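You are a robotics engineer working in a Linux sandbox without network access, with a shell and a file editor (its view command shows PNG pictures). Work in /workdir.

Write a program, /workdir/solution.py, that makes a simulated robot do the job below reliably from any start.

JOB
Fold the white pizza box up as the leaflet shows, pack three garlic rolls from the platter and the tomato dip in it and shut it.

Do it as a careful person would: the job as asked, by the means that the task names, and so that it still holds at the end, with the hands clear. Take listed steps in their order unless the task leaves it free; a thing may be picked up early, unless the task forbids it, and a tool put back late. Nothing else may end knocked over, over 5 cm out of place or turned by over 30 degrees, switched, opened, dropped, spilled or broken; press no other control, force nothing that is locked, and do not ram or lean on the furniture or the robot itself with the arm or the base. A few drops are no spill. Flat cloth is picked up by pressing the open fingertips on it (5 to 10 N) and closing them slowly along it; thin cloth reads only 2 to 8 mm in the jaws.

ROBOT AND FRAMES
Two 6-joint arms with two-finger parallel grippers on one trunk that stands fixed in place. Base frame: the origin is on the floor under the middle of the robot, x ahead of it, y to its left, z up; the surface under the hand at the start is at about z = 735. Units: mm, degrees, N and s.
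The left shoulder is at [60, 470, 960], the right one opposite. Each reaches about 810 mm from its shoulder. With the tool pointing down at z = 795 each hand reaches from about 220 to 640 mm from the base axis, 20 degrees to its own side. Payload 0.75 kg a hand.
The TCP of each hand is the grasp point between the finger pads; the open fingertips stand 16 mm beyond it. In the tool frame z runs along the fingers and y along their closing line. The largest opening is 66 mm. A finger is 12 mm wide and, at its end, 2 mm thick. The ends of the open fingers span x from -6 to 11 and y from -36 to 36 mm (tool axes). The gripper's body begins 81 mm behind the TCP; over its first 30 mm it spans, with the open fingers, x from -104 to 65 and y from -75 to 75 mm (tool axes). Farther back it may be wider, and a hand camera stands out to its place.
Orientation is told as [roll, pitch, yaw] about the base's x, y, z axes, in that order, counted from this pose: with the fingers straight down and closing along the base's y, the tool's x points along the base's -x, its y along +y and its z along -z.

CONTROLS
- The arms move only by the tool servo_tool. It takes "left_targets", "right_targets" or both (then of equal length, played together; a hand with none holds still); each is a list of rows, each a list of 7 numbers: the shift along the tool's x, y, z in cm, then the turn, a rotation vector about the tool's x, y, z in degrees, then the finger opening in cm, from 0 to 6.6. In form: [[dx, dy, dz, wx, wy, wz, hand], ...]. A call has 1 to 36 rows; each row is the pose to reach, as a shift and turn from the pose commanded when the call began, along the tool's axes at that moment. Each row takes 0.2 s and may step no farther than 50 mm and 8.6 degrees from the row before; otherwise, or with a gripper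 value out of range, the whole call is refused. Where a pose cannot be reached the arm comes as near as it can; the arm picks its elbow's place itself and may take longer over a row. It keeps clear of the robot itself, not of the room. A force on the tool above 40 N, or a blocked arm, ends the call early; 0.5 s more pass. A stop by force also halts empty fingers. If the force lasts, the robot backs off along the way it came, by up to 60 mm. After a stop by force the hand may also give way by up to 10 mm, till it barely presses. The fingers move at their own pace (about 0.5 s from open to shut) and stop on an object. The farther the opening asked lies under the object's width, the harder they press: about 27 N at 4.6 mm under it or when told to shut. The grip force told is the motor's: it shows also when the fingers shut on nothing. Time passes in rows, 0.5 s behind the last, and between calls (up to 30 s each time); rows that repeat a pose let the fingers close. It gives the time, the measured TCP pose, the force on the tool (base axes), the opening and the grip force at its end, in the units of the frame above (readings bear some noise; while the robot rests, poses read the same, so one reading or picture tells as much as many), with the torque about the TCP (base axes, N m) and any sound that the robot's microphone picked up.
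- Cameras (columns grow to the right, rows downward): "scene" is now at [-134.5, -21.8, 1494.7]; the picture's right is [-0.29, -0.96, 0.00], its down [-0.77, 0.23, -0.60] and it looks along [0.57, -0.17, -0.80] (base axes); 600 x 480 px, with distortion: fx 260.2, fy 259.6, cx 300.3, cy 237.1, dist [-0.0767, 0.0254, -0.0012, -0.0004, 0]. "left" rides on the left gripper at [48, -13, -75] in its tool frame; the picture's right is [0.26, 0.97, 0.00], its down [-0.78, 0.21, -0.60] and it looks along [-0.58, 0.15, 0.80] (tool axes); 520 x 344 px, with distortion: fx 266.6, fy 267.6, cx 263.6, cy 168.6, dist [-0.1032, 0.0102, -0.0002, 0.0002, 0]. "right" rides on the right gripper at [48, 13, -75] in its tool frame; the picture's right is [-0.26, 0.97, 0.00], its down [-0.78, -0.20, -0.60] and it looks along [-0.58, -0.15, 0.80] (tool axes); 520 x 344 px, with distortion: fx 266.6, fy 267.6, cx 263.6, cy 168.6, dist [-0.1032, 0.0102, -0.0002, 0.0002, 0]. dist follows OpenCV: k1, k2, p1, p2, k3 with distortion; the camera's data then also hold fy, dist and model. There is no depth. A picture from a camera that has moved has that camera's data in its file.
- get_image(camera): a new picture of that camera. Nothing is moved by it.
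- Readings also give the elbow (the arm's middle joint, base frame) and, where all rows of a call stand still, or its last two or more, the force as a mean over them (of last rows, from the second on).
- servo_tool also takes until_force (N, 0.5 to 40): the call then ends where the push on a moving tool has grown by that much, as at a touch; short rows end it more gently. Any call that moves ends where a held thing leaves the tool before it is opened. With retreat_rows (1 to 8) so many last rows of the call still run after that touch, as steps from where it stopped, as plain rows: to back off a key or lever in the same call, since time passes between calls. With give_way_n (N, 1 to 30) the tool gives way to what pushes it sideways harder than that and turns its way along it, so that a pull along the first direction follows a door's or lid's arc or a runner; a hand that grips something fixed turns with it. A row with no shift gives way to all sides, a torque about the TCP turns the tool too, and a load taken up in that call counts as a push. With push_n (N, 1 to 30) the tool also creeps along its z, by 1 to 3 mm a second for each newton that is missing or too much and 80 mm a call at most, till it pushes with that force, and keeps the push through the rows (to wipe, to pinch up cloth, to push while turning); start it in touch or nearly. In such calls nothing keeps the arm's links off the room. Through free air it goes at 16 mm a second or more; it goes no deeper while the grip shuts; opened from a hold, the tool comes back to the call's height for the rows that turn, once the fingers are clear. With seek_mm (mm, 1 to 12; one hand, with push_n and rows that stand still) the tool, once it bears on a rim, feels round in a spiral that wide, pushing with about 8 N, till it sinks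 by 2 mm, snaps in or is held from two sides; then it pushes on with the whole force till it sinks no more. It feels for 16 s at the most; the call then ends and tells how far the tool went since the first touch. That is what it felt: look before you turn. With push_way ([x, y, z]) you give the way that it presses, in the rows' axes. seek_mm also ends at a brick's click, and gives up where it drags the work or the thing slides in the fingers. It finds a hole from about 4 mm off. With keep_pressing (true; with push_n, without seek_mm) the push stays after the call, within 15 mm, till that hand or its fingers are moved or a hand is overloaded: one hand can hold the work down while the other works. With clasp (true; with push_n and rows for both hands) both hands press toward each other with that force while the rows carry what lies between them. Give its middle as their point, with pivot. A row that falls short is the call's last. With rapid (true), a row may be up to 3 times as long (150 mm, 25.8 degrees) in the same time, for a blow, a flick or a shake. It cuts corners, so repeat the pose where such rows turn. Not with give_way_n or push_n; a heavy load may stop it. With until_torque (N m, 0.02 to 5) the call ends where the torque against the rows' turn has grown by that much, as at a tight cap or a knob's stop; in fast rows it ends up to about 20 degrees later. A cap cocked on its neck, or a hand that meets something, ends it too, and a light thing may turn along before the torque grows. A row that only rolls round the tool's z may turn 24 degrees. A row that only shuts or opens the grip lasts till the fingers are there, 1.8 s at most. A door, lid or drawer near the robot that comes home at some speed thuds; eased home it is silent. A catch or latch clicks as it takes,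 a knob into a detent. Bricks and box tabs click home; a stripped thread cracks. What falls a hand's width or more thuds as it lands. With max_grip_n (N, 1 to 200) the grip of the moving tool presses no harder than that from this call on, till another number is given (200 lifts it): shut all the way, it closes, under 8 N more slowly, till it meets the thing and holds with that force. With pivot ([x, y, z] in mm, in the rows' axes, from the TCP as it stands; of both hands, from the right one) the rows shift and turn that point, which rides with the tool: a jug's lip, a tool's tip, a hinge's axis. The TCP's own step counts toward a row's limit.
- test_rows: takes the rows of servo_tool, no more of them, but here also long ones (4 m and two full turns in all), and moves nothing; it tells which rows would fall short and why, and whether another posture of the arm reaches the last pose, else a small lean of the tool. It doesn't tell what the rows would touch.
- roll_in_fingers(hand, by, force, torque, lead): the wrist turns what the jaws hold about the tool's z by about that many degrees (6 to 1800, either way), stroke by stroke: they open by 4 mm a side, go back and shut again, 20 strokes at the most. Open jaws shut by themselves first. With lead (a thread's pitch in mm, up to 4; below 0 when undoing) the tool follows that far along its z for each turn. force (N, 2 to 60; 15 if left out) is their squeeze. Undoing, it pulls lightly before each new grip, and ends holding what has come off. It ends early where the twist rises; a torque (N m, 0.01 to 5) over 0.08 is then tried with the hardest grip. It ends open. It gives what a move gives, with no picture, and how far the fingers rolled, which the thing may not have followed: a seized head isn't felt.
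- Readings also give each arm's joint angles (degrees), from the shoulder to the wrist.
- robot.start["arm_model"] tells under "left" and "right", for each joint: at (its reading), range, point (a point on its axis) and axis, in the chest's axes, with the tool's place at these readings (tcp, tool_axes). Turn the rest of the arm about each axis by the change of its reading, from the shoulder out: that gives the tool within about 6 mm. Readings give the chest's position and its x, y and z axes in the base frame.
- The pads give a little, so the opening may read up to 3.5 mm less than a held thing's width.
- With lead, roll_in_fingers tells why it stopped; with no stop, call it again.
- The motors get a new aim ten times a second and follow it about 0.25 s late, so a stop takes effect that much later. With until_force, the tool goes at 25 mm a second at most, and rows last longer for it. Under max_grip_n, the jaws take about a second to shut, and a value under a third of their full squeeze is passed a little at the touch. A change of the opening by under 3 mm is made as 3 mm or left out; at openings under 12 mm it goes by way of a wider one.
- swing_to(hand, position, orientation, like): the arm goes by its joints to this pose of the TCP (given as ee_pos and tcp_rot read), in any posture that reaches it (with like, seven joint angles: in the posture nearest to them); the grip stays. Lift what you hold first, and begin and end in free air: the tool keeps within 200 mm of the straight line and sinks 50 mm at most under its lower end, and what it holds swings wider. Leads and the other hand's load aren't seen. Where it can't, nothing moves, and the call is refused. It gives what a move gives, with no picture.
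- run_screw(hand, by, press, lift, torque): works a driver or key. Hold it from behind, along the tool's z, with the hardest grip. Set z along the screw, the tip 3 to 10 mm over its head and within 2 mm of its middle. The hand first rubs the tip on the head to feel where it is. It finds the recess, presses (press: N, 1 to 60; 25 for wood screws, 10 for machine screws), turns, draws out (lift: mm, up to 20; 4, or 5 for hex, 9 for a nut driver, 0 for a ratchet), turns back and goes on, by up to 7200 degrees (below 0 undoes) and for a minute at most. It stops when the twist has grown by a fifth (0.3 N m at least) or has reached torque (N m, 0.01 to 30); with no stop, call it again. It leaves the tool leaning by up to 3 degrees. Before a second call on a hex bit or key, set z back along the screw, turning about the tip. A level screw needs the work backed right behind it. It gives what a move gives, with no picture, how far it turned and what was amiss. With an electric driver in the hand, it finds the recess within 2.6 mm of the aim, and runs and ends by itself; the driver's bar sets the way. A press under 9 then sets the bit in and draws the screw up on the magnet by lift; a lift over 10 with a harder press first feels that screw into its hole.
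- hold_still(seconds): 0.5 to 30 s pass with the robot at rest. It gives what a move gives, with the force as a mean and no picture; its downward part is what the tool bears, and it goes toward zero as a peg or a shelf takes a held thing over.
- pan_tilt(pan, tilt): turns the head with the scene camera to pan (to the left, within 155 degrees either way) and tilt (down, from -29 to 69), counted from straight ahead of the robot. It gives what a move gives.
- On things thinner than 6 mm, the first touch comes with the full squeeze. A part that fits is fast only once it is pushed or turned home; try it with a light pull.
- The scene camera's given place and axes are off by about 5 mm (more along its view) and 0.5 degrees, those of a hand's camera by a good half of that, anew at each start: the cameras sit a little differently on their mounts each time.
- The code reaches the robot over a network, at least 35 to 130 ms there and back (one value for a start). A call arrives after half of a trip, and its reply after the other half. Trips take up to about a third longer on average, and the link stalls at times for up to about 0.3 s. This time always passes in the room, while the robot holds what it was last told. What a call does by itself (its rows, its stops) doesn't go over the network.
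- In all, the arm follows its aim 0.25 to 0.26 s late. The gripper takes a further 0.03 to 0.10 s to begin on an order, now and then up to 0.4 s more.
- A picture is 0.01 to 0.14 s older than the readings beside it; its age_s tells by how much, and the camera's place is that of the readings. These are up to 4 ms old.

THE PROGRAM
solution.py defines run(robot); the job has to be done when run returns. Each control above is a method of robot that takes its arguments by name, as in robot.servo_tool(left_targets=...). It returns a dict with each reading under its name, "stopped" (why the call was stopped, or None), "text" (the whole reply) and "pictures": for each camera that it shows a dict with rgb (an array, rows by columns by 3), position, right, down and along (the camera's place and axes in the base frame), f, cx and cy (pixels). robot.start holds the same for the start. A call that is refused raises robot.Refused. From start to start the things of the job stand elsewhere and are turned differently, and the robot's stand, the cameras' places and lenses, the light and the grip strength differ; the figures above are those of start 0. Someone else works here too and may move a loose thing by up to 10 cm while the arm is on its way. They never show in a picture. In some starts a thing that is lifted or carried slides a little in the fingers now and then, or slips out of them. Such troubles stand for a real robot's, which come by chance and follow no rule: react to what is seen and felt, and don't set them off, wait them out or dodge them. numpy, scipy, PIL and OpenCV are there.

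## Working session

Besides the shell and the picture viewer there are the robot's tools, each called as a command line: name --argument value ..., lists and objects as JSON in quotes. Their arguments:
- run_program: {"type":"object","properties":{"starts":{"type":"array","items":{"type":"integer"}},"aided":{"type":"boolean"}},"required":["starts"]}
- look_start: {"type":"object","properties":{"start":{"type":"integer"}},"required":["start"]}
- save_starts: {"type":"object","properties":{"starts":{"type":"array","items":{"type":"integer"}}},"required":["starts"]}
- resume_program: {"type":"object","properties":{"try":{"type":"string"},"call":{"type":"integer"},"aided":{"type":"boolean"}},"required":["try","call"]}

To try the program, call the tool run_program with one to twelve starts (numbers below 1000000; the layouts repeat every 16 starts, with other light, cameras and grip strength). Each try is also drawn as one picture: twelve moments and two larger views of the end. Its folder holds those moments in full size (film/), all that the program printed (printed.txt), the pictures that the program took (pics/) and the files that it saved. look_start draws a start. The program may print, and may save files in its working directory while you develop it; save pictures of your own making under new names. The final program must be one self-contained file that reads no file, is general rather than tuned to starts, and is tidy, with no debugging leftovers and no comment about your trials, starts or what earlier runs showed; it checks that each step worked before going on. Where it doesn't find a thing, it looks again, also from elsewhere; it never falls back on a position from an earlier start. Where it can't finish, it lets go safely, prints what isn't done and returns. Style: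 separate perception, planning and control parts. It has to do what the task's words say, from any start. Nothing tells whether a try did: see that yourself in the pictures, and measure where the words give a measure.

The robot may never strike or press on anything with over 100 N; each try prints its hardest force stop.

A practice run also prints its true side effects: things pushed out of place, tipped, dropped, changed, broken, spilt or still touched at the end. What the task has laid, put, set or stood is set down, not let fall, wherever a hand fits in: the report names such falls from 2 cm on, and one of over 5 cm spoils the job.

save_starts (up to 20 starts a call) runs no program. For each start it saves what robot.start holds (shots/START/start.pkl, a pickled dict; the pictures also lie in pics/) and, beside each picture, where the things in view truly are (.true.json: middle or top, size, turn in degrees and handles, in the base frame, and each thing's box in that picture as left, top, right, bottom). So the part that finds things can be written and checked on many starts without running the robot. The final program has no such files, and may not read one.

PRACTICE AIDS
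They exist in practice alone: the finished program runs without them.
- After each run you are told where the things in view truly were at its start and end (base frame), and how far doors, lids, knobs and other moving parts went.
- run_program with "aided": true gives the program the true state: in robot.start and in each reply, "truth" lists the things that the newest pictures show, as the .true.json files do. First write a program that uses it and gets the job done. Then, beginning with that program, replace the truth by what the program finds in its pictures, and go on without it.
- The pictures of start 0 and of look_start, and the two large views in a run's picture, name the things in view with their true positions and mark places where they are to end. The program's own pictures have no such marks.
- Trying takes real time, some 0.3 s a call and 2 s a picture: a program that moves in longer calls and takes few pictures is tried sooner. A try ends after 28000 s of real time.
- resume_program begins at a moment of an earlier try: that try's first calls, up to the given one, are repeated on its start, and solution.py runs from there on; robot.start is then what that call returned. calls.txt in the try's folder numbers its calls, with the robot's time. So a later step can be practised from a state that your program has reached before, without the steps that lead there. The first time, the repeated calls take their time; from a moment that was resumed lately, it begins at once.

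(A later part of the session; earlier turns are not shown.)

```bash
cd /workdir && ls -la . src dev runs | head -120 && cat mk.sh
```

```text
.:
total 104
drwxr-xr-x  9 agent agent  4096 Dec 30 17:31 .
drwxr-xr-x 22 root  root   4096 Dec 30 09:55 ..
drwxr-xr-x  2 agent agent  4096 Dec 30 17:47 dev
-rw-r--r--  1 agent agent   229 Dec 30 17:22 mk.sh
drwxr-xr-x  2 agent agent  4096 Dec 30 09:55 pics
drwxr-xr-x 26 agent agent  4096 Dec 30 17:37 runs
drwxr-xr-x 18 agent agent  4096 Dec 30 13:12 shots
-rw-r--r--  1 agent agent 56484 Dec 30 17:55 solution.py
drwxr-xr-x  2 agent agent  4096 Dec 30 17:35 src
drwxr-xr-x  3 agent agent  4096 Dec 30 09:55 start0
drwxr-xr-x  2 agent agent  4096 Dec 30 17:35 tmp

dev:
total 136
drwxr-xr-x 2 agent agent 4096 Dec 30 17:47 .
drwxr-xr-x 9 agent agent 4096 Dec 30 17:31 ..
-rw-r--r-- 1 agent agent 1032 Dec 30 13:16 base.py
-rw-r--r-- 1 agent agent 2629 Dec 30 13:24 ctl0.py
-rw-r--r-- 1 agent agent 2720 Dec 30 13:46 ctl1.py
-rw-r--r-- 1 agent agent 4034 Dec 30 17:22 dry.py
-rw-r--r-- 1 agent agent 1202 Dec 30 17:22 dry2.py
-rw-r--r-- 1 agent agent 1546 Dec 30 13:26 e1.py
-rw-r--r-- 1 agent agent  895 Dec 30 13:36 e2.py
-rw-r--r-- 1 agent agent 1373 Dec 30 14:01 e3.py
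-rw-r--r-- 1 agent agent 1263 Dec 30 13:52 e4.py
-rw-r--r-- 1 agent agent 1882 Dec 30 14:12 e5.py
-rw-r--r-- 1 agent agent  171 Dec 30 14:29 e6.py
-rw-r--r-- 1 agent agent 1245 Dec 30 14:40 e7.py
-rw-r--r-- 1 agent agent 3239 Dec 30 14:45 fit0.py
-rw-r--r-- 1 agent agent 1472 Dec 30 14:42 fitk.py
-rw-r--r-- 1 agent agent 1283 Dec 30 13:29 g1.py
-rw-r--r-- 1 agent agent 4512 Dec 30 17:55 harness.py
-rw-r--r-- 1 agent agent 1343 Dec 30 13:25 kin.py
-rw-r--r-- 1 agent agent 7639 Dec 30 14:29 lib.py
-rw-r--r-- 1 agent agent 1039 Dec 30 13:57 mont.py
-rw-r--r-- 1 agent agent 1227 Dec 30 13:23 rect.py
-rw-r--r-- 1 agent agent  748 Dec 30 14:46 t1.py
-rw-r--r-- 1 agent agent  740 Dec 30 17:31 t2.py
-rw-r--r-- 1 agent agent 1068 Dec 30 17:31 t3.py
-rw-r--r-- 1 agent agent 2028 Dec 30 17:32 t4.py
-rw-r--r-- 1 agent agent 1556 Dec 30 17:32 t5.py
-rw-r--r-- 1 agent agent 2236 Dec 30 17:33 t6.py
-rw-r--r-- 1 agent agent  764 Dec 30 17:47 t7.py
-rw-r--r-- 1 agent agent 1258 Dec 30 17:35 vis.py
-rw-r--r-- 1 agent agent  933 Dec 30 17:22 x1.py
-rw-r--r-- 1 agent agent  240 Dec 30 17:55 x2.py

runs:
total 104
drwxr-xr-x 26 agent agent 4096 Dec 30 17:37 .
drwxr-xr-x  9 agent agent 4096 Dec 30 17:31 ..
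drwxr-xr-x  4 agent agent 4096 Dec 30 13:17 002_start0
drwxr-xr-x  4 agent agent 4096 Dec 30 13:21 003_start0
drwxr-xr-x  4 agent agent 4096 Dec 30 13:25 004_start0
drwxr-xr-x  4 agent agent 4096 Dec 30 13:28 005_start0
drwxr-xr-x  4 agent agent 4096 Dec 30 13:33 006_start3
drwxr-xr-x  4 agent agent 4096 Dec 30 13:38 007_start3
drwxr-xr-x  4 agent agent 4096 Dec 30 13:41 008_start3
drwxr-xr-x  4 agent agent 4096 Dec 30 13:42 009_start3
drwxr-xr-x  4 agent agent 4096 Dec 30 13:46 010_start3
drwxr-xr-x  4 agent agent 4096 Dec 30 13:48 011_start3
drwxr-xr-x  4 agent agent 4096 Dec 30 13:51 012_start3
drwxr-xr-x  4 agent agent 4096 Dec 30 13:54 013_start3
drwxr-xr-x  4 agent agent 4096 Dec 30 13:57 014_start3
drwxr-xr-x  4 agent agent 4096 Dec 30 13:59 015_start3
drwxr-xr-x  4 agent agent 4096 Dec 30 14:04 016_start3
drwxr-xr-x  4 agent agent 4096 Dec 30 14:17 017_start3
drwxr-xr-x  4 agent agent 4096 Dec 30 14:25 018_start10
drwxr-xr-x  4 agent agent 4096 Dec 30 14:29 019_start4
drwxr-xr-x  4 agent agent 4096 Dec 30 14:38 020_start4
drwxr-xr-x  4 agent agent 4096 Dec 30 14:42 021_start12
drwxr-xr-x  4 agent agent 4096 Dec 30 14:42 021_start4
drwxr-xr-x  4 agent agent 4096 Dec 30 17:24 022_start12
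drwxr-xr-x  4 agent agent 4096 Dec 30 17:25 022_start4
drwxr-xr-x  4 agent agent 4096 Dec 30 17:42 023_start2

src:
total 72
drwxr-xr-x 2 agent agent  4096 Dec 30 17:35 .
drwxr-xr-x 9 agent agent  4096 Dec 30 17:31 ..
-rw-r--r-- 1 agent agent  1374 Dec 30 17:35 a_geom.py
-rw-r--r-- 1 agent agent  3803 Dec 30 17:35 b_model.py
-rw-r--r-- 1 agent agent 17292 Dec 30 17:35 c_vision.py
-rw-r--r-- 1 agent agent 10815 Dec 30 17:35 d_arm.py
-rw-r--r-- 1 agent agent  6085 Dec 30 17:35 e_track.py
-rw-r--r-- 1 agent agent 12363 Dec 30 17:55 f_skills.py
# sh mk.sh START|RUN:CALL|- xN : solution.py = src + harness + experiment, then a dry run
s=$1; shift; cat src/*.py dev/harness.py $(for x in "$@"; do echo dev/$x.py; done) > solution.py; [ "$s" = "-" ] || python3 dev/dry2.py $s
```

```bash
cd /workdir && cat src/a_geom.py src/b_model.py src/c_vision.py
```

```text
import numpy as np
import cv2
from scipy.linalg import block_diag
from scipy.spatial.transform import Rotation

# ----------------------------------------------------------------------------------------------
# Geometry (mm and degrees throughout)
# ----------------------------------------------------------------------------------------------

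TABLE = 735.0
EX, EY, UP = np.eye(3)
HANDS = ("left", "right")
TOOL_DOWN = np.diag([-1.0, 1.0, -1.0])


def vec(*values):
    return np.array(values, float)


def unit(v):
    return np.asarray(v, float) / np.linalg.norm(v)


def cos_sin(angle):
    return np.cos(np.radians(angle)), np.sin(np.radians(angle))


def cross_matrix(v):
    return np.cross(np.eye(3), v)


def turn(rotation_vector):
    """Rotation matrix of a rotation vector."""
    return cv2.Rodrigues(np.radians(np.asarray(rotation_vector, float)))[0]


def turn_of(matrix):
    """Rotation vector of a rotation matrix."""
    return np.degrees(Rotation.from_matrix(matrix).as_rotvec())


def tool_axes(roll_pitch_yaw):
    return Rotation.from_euler("xyz", roll_pitch_yaw, degrees=True).as_matrix() @ TOOL_DOWN


def tool(heading, pitch=0.0):
    """Tool axes with the hand camera facing `heading` and the fingers pitched that way."""
    return turn(UP * heading) @ turn(-EY * pitch) @ TOOL_DOWN


def wrap(angle):
    return (angle + 180.0) % 360.0 - 180.0


# ----------------------------------------------------------------------------------------------
# The box. Its frame lies on the table under the middle of the floor panel, with Y toward the
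# front wall and the lid at -Y. Outlines are those of the flat blank.
# ----------------------------------------------------------------------------------------------

CARD = 3.0


class Panel:
    """A panel of the blank: it hangs on `parent` at the crease through `hinge` and runs along `out`."""

    def __init__(self, parent, hinge, out, outline):
        self.parent = parent
        self.hinge = vec(*hinge, CARD / 2)
        self.out = vec(*out, 0)
        self.axis = np.cross(self.out, UP)
        self.outline = np.array(outline, float)
        if cv2.contourArea(self.outline.astype(np.float32), oriented=True) < 0:
            self.outline = self.outline[::-1]
        self.length = ((self.outline - self.hinge[:2]) @ self.out[:2]).max()


def mirrored(half):
    return list(half) + [(-x, y) for x, y in reversed(half)]


def make_panels():
    panels = {
        "floor": Panel(None, (0, 0), (1, 0), mirrored([(81.5, -81.5), (81.5, 81.3)])),
        "front": Panel("floor", (0, 81.3), (0, 1), mirrored([(82.6, 81.3), (82.6, 134.1)])),
        "top": Panel("front", (0, 134.1), (0, 1), mirrored([(78.5, 134.1), (78.5, 141)])),
        "inner": Panel("top", (0, 141), (0, 1), mirrored([(78.5, 141), (77, 193), (62, 193), (60, 196), (29, 196), (27, 193)])),
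        "back": Panel("floor", (0, -81.5), (0, -1), mirrored([(81.3, -81.5), (81.3, -134.5)])),
        "lid": Panel("back", (0, -134.5), (0, -1), mirrored([(77, -134.5), (77, -287.8)])),
        "flap": Panel("lid", (0, -287.8), (0, -1), mirrored([(72.5, -287.8), (60.5, -331.5)])),
    }
    for s, side in ((1, "far"), (-1, "near")):
        panels[side + " side"] = Panel("floor", (s * 81.5, 0), (s, 0),
                                       [(s * 81.5, -78.3), (s * 135, -78.3), (s * 135, 78.3), (s * 81.5, 78.3)])
        for e, end in ((1, "front"), (-1, "back")):
            ear = [(84.3, 78.3), (132.7, 78.3), (132.7, 120.5), (123, 137.2), (84.3, 137.2)]
            panels[f"{side} {end} ear"] = Panel(side + " side", (s * 108, e * 78.3), (0, e), [(s * x, e * y) for x, y in ear])
        wing = [(77, -138), (94.5, -148), (110, -166.5), (121.5, -188.5), (121.5, -262.5), (77, -281)]
        panels[side + " wing"] = Panel("lid", (s * 77, -210), (s, 0), [(s * x, y) for x, y in wing])
    return panels


PANELS = make_panels()


class Box:
    """Where the box lies and how far each crease is folded."""

    def __init__(self, x, y, yaw, angles=None):
        self.x, self.y, self.yaw = float(x), float(y), float(yaw)
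        self.angles = {name: 0.0 for name in PANELS} if angles is None else dict(angles)

    def copy(self):
        return Box(self.x, self.y, self.yaw, self.angles)

    def but(self, angles):
        return Box(self.x, self.y, self.yaw, {**self.angles, **angles})

    @property
    def axes(self):
        return turn(UP * self.yaw)

    def world(self, point):
        return np.asarray(point, float) @ self.axes.T + vec(self.x, self.y, TABLE)

    def local(self, point):
        return (np.asarray(point, float) - vec(self.x, self.y, TABLE)) @ self.axes

    def frames(self):
        """For each panel the rotation and shift that take its flat points to the base frame."""
        frames = {}
        for name, panel in PANELS.items():
            if panel.parent is None:
                frames[name] = self.axes, vec(self.x, self.y, TABLE)
            else:
                rotation, shift = frames[panel.parent]
                fold = turn(panel.axis * self.angles[name])
                frames[name] = rotation @ fold, rotation @ (panel.hinge - fold @ panel.hinge) + shift
        return frames


# ----------------------------------------------------------------------------------------------
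# Perception: pictures, and the box model fitted to them
# ----------------------------------------------------------------------------------------------

class View:
    """A picture with its camera. `error` is how far the camera truly lies from where it is read:
    a shift, and a turn about `pivot`."""

    def __init__(self, picture, pivot=None, error=None):
        self.rgb = np.asarray(picture["rgb"], np.float32)
        self.place = np.array(picture["position"], float)
        self.axes = np.array([picture["right"], picture["down"], picture["along"]], float).T
        self.focal = vec(picture["f"], picture.get("fy", picture["f"]))
        self.centre = vec(picture["cx"], picture["cy"])
        self.dist = np.array(picture.get("dist", [0] * 5), float)
        self.pivot = self.place if pivot is None else pivot
        self.error = np.zeros(6) if error is None else np.array(error, float)

    def camera(self, error=None):
        error = self.error if error is None else error
        rotation = turn(error[3:])
        return self.pivot + error[:3] + rotation @ (self.place - self.pivot), rotation @ self.axes

    def project(self, points, error=None):
        place, axes = self.camera(error)
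        q = (points - place) @ axes
        depth = np.maximum(q[..., 2], 1.0)
        x, y = q[..., 0] / depth, q[..., 1] / depth
        k1, k2, p1, p2, k3 = self.dist
        r2 = np.minimum(x * x + y * y, 2.5)
        gain = 1 + r2 * (k1 + r2 * (k2 + r2 * k3))
        bent = np.stack([x * gain + 2 * p1 * x * y + p2 * (r2 + 2 * x * x),
                         y * gain + p1 * (r2 + 2 * y * y) + 2 * p2 * x * y], -1)
        return np.where(q[..., 2:] > 1.0, bent * self.focal + self.centre, -1000.0)

    def rays(self, pixels):
        matrix = np.array([[self.focal[0], 0, self.centre[0]], [0, self.focal[1], self.centre[1]], [0, 0, 1]])
        flat = cv2.undistortPoints(np.asarray(pixels, float).reshape(-1, 1, 2), matrix, self.dist).reshape(-1, 2)
        return np.c_[flat, np.ones(len(flat))] @ self.camera()[1].T

    def at_height(self, pixels, height):
        place, rays = self.camera()[0], self.rays(pixels)
        return place + rays * ((height - place[2]) / np.minimum(rays[:, 2], -1e-3))[:, None]

    def holds(self, pixels, margin=2):
        size = vec(self.rgb.shape[1], self.rgb.shape[0]) - 1
        return ((pixels >= margin) & (pixels <= size - margin)).all(-1)

    def classify(self, samples):
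        """Tell card from table, given points of which a good share lies on each."""
        smooth = cv2.GaussianBlur(self.rgb, (0, 0), 0.8)
        pixels = self.project(samples)
        colours = sample(smooth, pixels[self.holds(pixels)])
        if len(colours) < 30:
            colours = smooth[::4, ::4].reshape(-1, 3)
        whiteness = colours[:, 2] - 0.5 * colours[:, 0]
        card = np.median(colours[whiteness >= 0.85 * np.percentile(whiteness, 97)], axis=0)
        self.balanced = self.rgb / card
        smooth = smooth / card
        self.grey = self.balanced.mean(2)
        self.white = 2 * self.balanced[..., 2] - self.balanced[..., 0]
        level = smooth.mean(2)
        warmth = (smooth[..., 0] - smooth[..., 2]) / (level + 0.05)
        self.kind = np.where(warmth > 0.2, -1.0, np.where(level > 0.58, 1.0, 0.0)).astype(np.float32)
        robot = cv2.morphologyEx((self.kind == 0).astype(np.uint8), cv2.MORPH_OPEN, np.ones((7, 7), np.uint8))
        self.robot = cv2.dilate(robot, np.ones((5, 5), np.uint8)).astype(np.float32)


def sample(image, pixels, mode=cv2.INTER_LINEAR):
    """Values of an image at an array of pixels; zero outside."""
    shape = pixels.shape[:-1]
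    flat = pixels.reshape(-1, 2).astype(np.float32)
    padded = np.vstack([flat, np.zeros((-len(flat) % 1024 or 1024, 2), np.float32)]).reshape(-1, 1024, 2)
    values = cv2.remap(image, padded, None, mode)
    return values.reshape(-1, *image.shape[2:])[:len(flat)].reshape(*shape, *image.shape[2:])


class Marks:
    """Points on the flat blank: along its edges, along its dark lines, and on its faces."""
    EDGE, CREASE, SLOT, FACE = range(4)

    def __init__(self):
        self.names = list(PANELS)
        rows = []
        for index, panel in enumerate(PANELS.values()):
            for a, b in zip(panel.outline, np.roll(panel.outline, -1, 0)):
                own_crease = panel.parent and abs((np.r_[(a + b) / 2, 0] - panel.hinge) @ panel.out) < 0.1
                rows += self.line(index, self.CREASE if own_crease else self.EDGE, a, b)
            low, high = panel.outline.min(0), panel.outline.max(0)
            contour = panel.outline.astype(np.float32)
            rows += [(index, self.FACE, x, y, 1, 0) for x in np.arange(low[0] + 4, high[0], 11)
                     for y in np.arange(low[1] + 4, high[1], 11) if cv2.pointPolygonTest(contour, (x, y), True) > 3]
        for s in (-1, 1):
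            rows += self.line(0, self.SLOT, vec(s * 27, 75), vec(s * 63, 75)) * 2
        rows = np.array(rows)
        self.panel, self.sort = rows[:, 0].astype(int), rows[:, 1].astype(int)
        self.point, self.along = np.c_[rows[:, 2:4], np.full(len(rows), CARD / 2)], np.c_[rows[:, 4:], np.zeros(len(rows))]

    @staticmethod
    def line(index, sort, a, b):
        length = np.linalg.norm(b - a)
        count = int((length - 2) // 4)
        return [(index, sort, *(a + (b - a) * (i + 1) / (count + 1)), *((b - a) / length)) for i in range(count)]

    def placed(self, box, chosen, lift=0.0):
        """The chosen marks in the base frame, `lift` off the middle of the card, and their panels' axes."""
        frames = box.frames()
        rotations = np.array([frames[name][0] for name in self.names])[self.panel[chosen]]
        shifts = np.array([frames[name][1] for name in self.names])[self.panel[chosen]]
        flat = self.point[chosen] + np.multiply.outer(lift, UP)
        return np.einsum("nij,nj->ni", rotations, flat) + shifts, rotations


MARKS = Marks()
HULLS = {name: cv2.convexHull(panel.outline.astype(np.float32))[:, 0].astype(float) for name, panel in PANELS.items()}


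def first_hit(box, eye, points):
    """How far along the rays from `eye` to `points` the box is met (1 at the point; inf for a miss)."""
    nearest = np.full(len(points), np.inf)
    for name, (rotation, shift) in box.frames().items():
        start, rays = (eye - shift) @ rotation, (points - eye) @ rotation
        height = CARD if start[2] > CARD / 2 else 0.0
        t = (height - start[2]) / np.where(np.abs(rays[:, 2]) < 1e-6, 1e-6, rays[:, 2])
        hit = start[:2] + t[:, None] * rays[:, :2]
        sides = np.roll(HULLS[name], -1, 0) - HULLS[name]
        offsets = hit[:, None] - HULLS[name]
        inside = (sides[:, 0] * offsets[..., 1] - sides[:, 1] * offsets[..., 0] >= 0).all(1)
        nearest = np.where(inside & (t > 0), np.minimum(nearest, t), nearest)
    return nearest


class Sight:
    """What a camera should see of the box: which marks, and what lies beside each."""

    def __init__(self, box, view):
        eye = view.camera()[0]
        everything = np.arange(len(MARKS.sort))
        points, rotations = MARKS.placed(box, everything)
        rays = points - eye
        reach = np.linalg.norm(rays, axis=1)
        facing = -(rotations[:, :, 2] * rays).sum(1) / reach
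        self.lift = np.sign(facing) * CARD / 2
        points = points + rotations[:, :, 2] * self.lift[:, None]
        along = np.einsum("nij,nj->ni", rotations, MARKS.along)
        across = np.cross(rays, along)
        across /= np.linalg.norm(across, axis=1)[:, None] + 1e-9
        across *= np.sign((across * np.cross(along, rotations[:, :, 2])).sum(1))[:, None]
        seen = (first_hit(box, eye, points) > 1 - 4 / reach) & (np.abs(facing) > 0.1)
        lines = MARKS.sort != MARKS.FACE
        self.beside = points + across * (6 + reach[:, None] * 0.008)
        clear = np.isinf(first_hit(box, eye, self.beside)) & np.isinf(first_hit(box, eye, points + across * 3.5))
        flat = np.array([abs(box.angles[name]) < 12 for name in MARKS.names])[MARKS.panel]
        self.points = points
        self.faces = seen & ~lines
        self.outline = seen & clear & lines & (MARKS.sort != MARKS.SLOT)
        self.dark = seen & ((MARKS.sort == MARKS.SLOT) | (MARKS.sort == MARKS.CREASE) & flat & (self.lift > 0) & ~clear)
        self.rim = seen & ~clear & (MARKS.sort == MARKS.EDGE) & (first_hit(box, eye, points + across * 3.5) > 1 + 14 / reach)

    def region(self):
        """Points that should show card (+1) and table (-1)."""
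        points = np.vstack([self.points[self.faces], self.beside[self.outline]])
        return points, np.r_[np.ones(self.faces.sum()), -np.ones(self.outline.sum())]


def agreement(view, points, signs):
    """How well card and table lie where they should; the last axis but one runs over the points."""
    match = sample(view.kind, view.project(points), cv2.INTER_NEAREST) * signs
    return (np.maximum(match, 0) + 3 * np.minimum(match, 0)).sum(-1)


def search_pose(box, view, reach, step, yaws):
    """The best place for the box on a grid about its present one."""
    points, signs = Sight(box, view).region()
    thin = slice(None, None, max(1, len(points) // 450))
    local, signs = box.local(points[thin]), signs[thin]
    line = np.arange(-reach, reach + 0.1, step)
    shifts = np.stack(np.meshgrid(line, line, [0.0]), -1).reshape(-1, 3)
    best = -np.inf, box
    for yaw in yaws:
        turned = Box(box.x, box.y, box.yaw + yaw, box.angles)
        scores = agreement(view, turned.world(local) + shifts[:, None], signs) - 0.02 * np.linalg.norm(shifts, axis=1) - 0.05 * abs(yaw)
        i = scores.argmax()
        if scores[i] > best[0]:
            best = scores[i], Box(box.x + shifts[i, 0], box.y + shifts[i, 1], turned.yaw, box.angles)
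    return best[1]


def edge_profiles(box, view, span):
    """Look across each visible line mark. Gives the marks, their pixels, normals, offsets and responses."""
    sight = Sight(box, view)
    chosen = np.flatnonzero(sight.outline | sight.dark | sight.rim)
    points, rotations = MARKS.placed(box, chosen, sight.lift[chosen])
    pixels = view.project(points)
    along = view.project(points + np.einsum("nij,nj->ni", rotations, MARKS.along[chosen])) - pixels
    normals = along[:, ::-1] * (1, -1) / (np.linalg.norm(along, axis=1)[:, None] + 1e-9)
    normals *= np.sign((normals * (view.project(sight.beside[chosen]) - pixels)).sum(1))[:, None]
    keep = view.holds(pixels, 5) & (sample(view.robot, pixels) == 0)
    chosen, pixels, normals = chosen[keep], pixels[keep], normals[keep]
    pad = 8
    offsets = np.arange(-2 * span - pad, 2 * span + pad + 1) / 2
    across = pixels[:, None] + offsets[:, None] * normals[:, None]
    tangent = normals[:, None, ::-1] * (1, -1)
    white, grey = (sum(sample(image, across + k * tangent) for k in (-1, 0, 1)) / 3 for image in (view.white, view.grey))

    def shifted(profile, by):
        return profile[:, pad + by:profile.shape[1] - pad + by]

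    def step(profile):
        return sum(shifted(profile, -k) - shifted(profile, k) for k in (1, 2, 3)) / 3

    line = np.minimum(shifted(grey, -pad), shifted(grey, pad)) - (shifted(grey, -1) + shifted(grey, 0) + shifted(grey, 1)) / 3
    strong = MARKS.sort[chosen] == MARKS.SLOT
    responses = np.where(sight.outline[chosen, None], step(white) / 0.25,
                         np.where(sight.dark[chosen, None], line / np.where(strong, 0.2, 0.06)[:, None], np.abs(step(grey)) / 0.12))
    usable = view.holds(across) & (sample(view.robot, across) == 0)
    responses = responses * (shifted(usable, -pad // 2) & shifted(usable, pad // 2))
    weights = np.where(sight.outline[chosen] | strong, 1.0, 0.5)
    return chosen, sight.lift[chosen], pixels, normals, offsets[pad:-pad], responses, weights


class Fit:
    """The box and the camera's error, fitted to the edges in a view. `doubt` is the covariance of the values
    expected: x, y and yaw of the box, then the six of the camera; `creases` gives the spread of loose angles."""

    def __init__(self, box, view, doubt, creases=None, start=None, spans=(8, 5, 3, 2, 2)):
        creases = creases or {}
        self.view, self.names = view, list(creases)
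        self.base = start or box
        prior = np.r_[box.x, box.y, box.yaw, view.error, [box.angles[name] for name in creases]]
        state = np.r_[self.base.x, self.base.y, self.base.yaw, view.error, [self.base.angles[name] for name in creases]]
        stiffness = np.linalg.inv(block_diag(doubt, np.diag(np.square(list(creases.values())))))
        normal, self.count, self.share = stiffness, 0, 0.0
        for span in spans:
            view.error = state[3:9]
            chosen, lift, pixels, normals, offsets, responses, weights = edge_profiles(self.boxed(state), view, span)
            if len(chosen) < 10:
                break
            peak = (responses * (1 - 0.3 * (offsets / span) ** 2)).argmax(1).clip(1, len(offsets) - 2)
            a, b, c = (responses[np.arange(len(peak)), peak + k] for k in (-1, 0, 1))
            found = (b > 0.4) & (b >= a) & (b >= c)
            gaps = offsets[peak] + 0.25 * (a - c) / np.minimum(a - 2 * b + c, -1e-6) * found

            def offset_at(values):
                moved = view.project(MARKS.placed(self.boxed(values), chosen, lift)[0], values[3:9])
                return ((moved - pixels) * normals).sum(1)

            slopes = np.array([offset_at(state + 0.05 * e) / 0.05 for e in np.eye(len(state))]).T
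            change = np.zeros(len(state))
            for scale in np.geomspace(span, max(span / 6, 0.5), 5):
                misses = gaps - slopes @ change
                w = found * weights * np.minimum(b, 1) / (1 + (misses / scale) ** 2) ** 2 / (2 + span)
                normal = slopes.T @ (slopes * w[:, None]) + stiffness
                change = np.linalg.solve(normal, slopes.T @ (w * gaps) + stiffness @ (prior - state))
            state = state + change
            good = found & (np.abs(gaps - slopes @ change) < 1.2) & (weights == 1)
            self.count, self.share = int(good.sum()), good.sum() / max((weights == 1).sum(), 1)
        view.error = state[3:9]
        self.box, self.error, self.change = self.boxed(state), state[3:9], (state - prior)[:9]
        self.covariance = np.linalg.inv(normal)

    def boxed(self, state):
        return Box(*state[:3], {**self.base.angles, **dict(zip(self.names, state[9:]))})


def support(box, view, span=2):
    """How much of a view speaks for the box as given: edges found where they should be, less those missing."""
    chosen, _, _, _, offsets, responses, weights = edge_profiles(box, view, span)
    if not len(chosen):
        return -np.inf
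    best = (np.minimum(responses, 1) * (1 - 0.3 * (offsets / span) ** 2)).max(1)
    points, signs = Sight(box, view).region()
    return (weights * (best - 0.3)).sum() + 0.5 * np.minimum(sample(view.kind, view.project(points), cv2.INTER_NEAREST) * signs, 0).sum()


def search_angle(box, view, name, spread):
    """The box with one crease at the angle that the view speaks for most."""
    expected, best = box.angles[name], (-np.inf, box)
    for angle in np.arange(max(expected - 3 * spread, 0), min(expected + 3 * spread, 125), 3.0):
        trial = box.but({name: angle})
        score = support(trial, view, 4) - ((angle - expected) / spread) ** 2
        best = max(best, (score, trial), key=lambda pair: pair[0])
    return best[1]


def finger_outline(opening):
    """Points round the ends of the open fingers (tool frame), with the outline's direction at each."""
    points, directions = [], []
    for f in (-1, 1):
        y = f * opening / 2
        for start, way in (((-1.3, y, 15), (-2, 0, -13)), ((-0.4, y, 15.6), (7.8, 0, 0)), ((8.5, y + f * 2.5, 14.6), (4.6, f * 7.2, -20))):
            points += [vec(*start) + t * vec(*way) for t in np.linspace(0, 1, 12)]
            directions += [unit(way)] * 12
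    return np.array(points), np.array(directions)


def camera_shift(view, hand):
    """How far a hand camera sits from its given place (tool axes), from its own fingers; and how clear they are."""
    points, directions = finger_outline(hand.opening)
    points, directions = points @ hand.axes.T + hand.place, directions @ hand.axes.T
    pixels = view.project(points)
    normals = (view.project(points + 0.1 * directions) - pixels)[:, ::-1] * (1, -1)
    normals /= np.linalg.norm(normals, axis=1)[:, None]
    image = np.log(cv2.GaussianBlur(view.rgb.mean(2), (0, 0), 0.8) + 25)
    best = np.zeros(3)
    for reach, step in ((9.1, 0.7), (1.0, 0.2)):
        line = np.arange(-reach, reach + 0.01, step)
        shifts = best + np.stack(np.meshgrid(line, line, line), -1).reshape(-1, 3)
        moved = view.project(points - (shifts @ hand.axes.T)[:, None])
        contrast = np.tanh(2 * np.abs(sample(image, moved + normals) - sample(image, moved - normals))).mean(1)
        index = (contrast - 0.0004 * (shifts ** 2).sum(1)).argmax()
        best = shifts[index]
    return best, contrast[index]


def table_grid(centre, reach, step=12):
    line = np.arange(-reach, reach + 1, step)
    return np.stack(np.meshgrid(centre[0] + line, centre[1] + line, [TABLE]), -1).reshape(-1, 3)
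```

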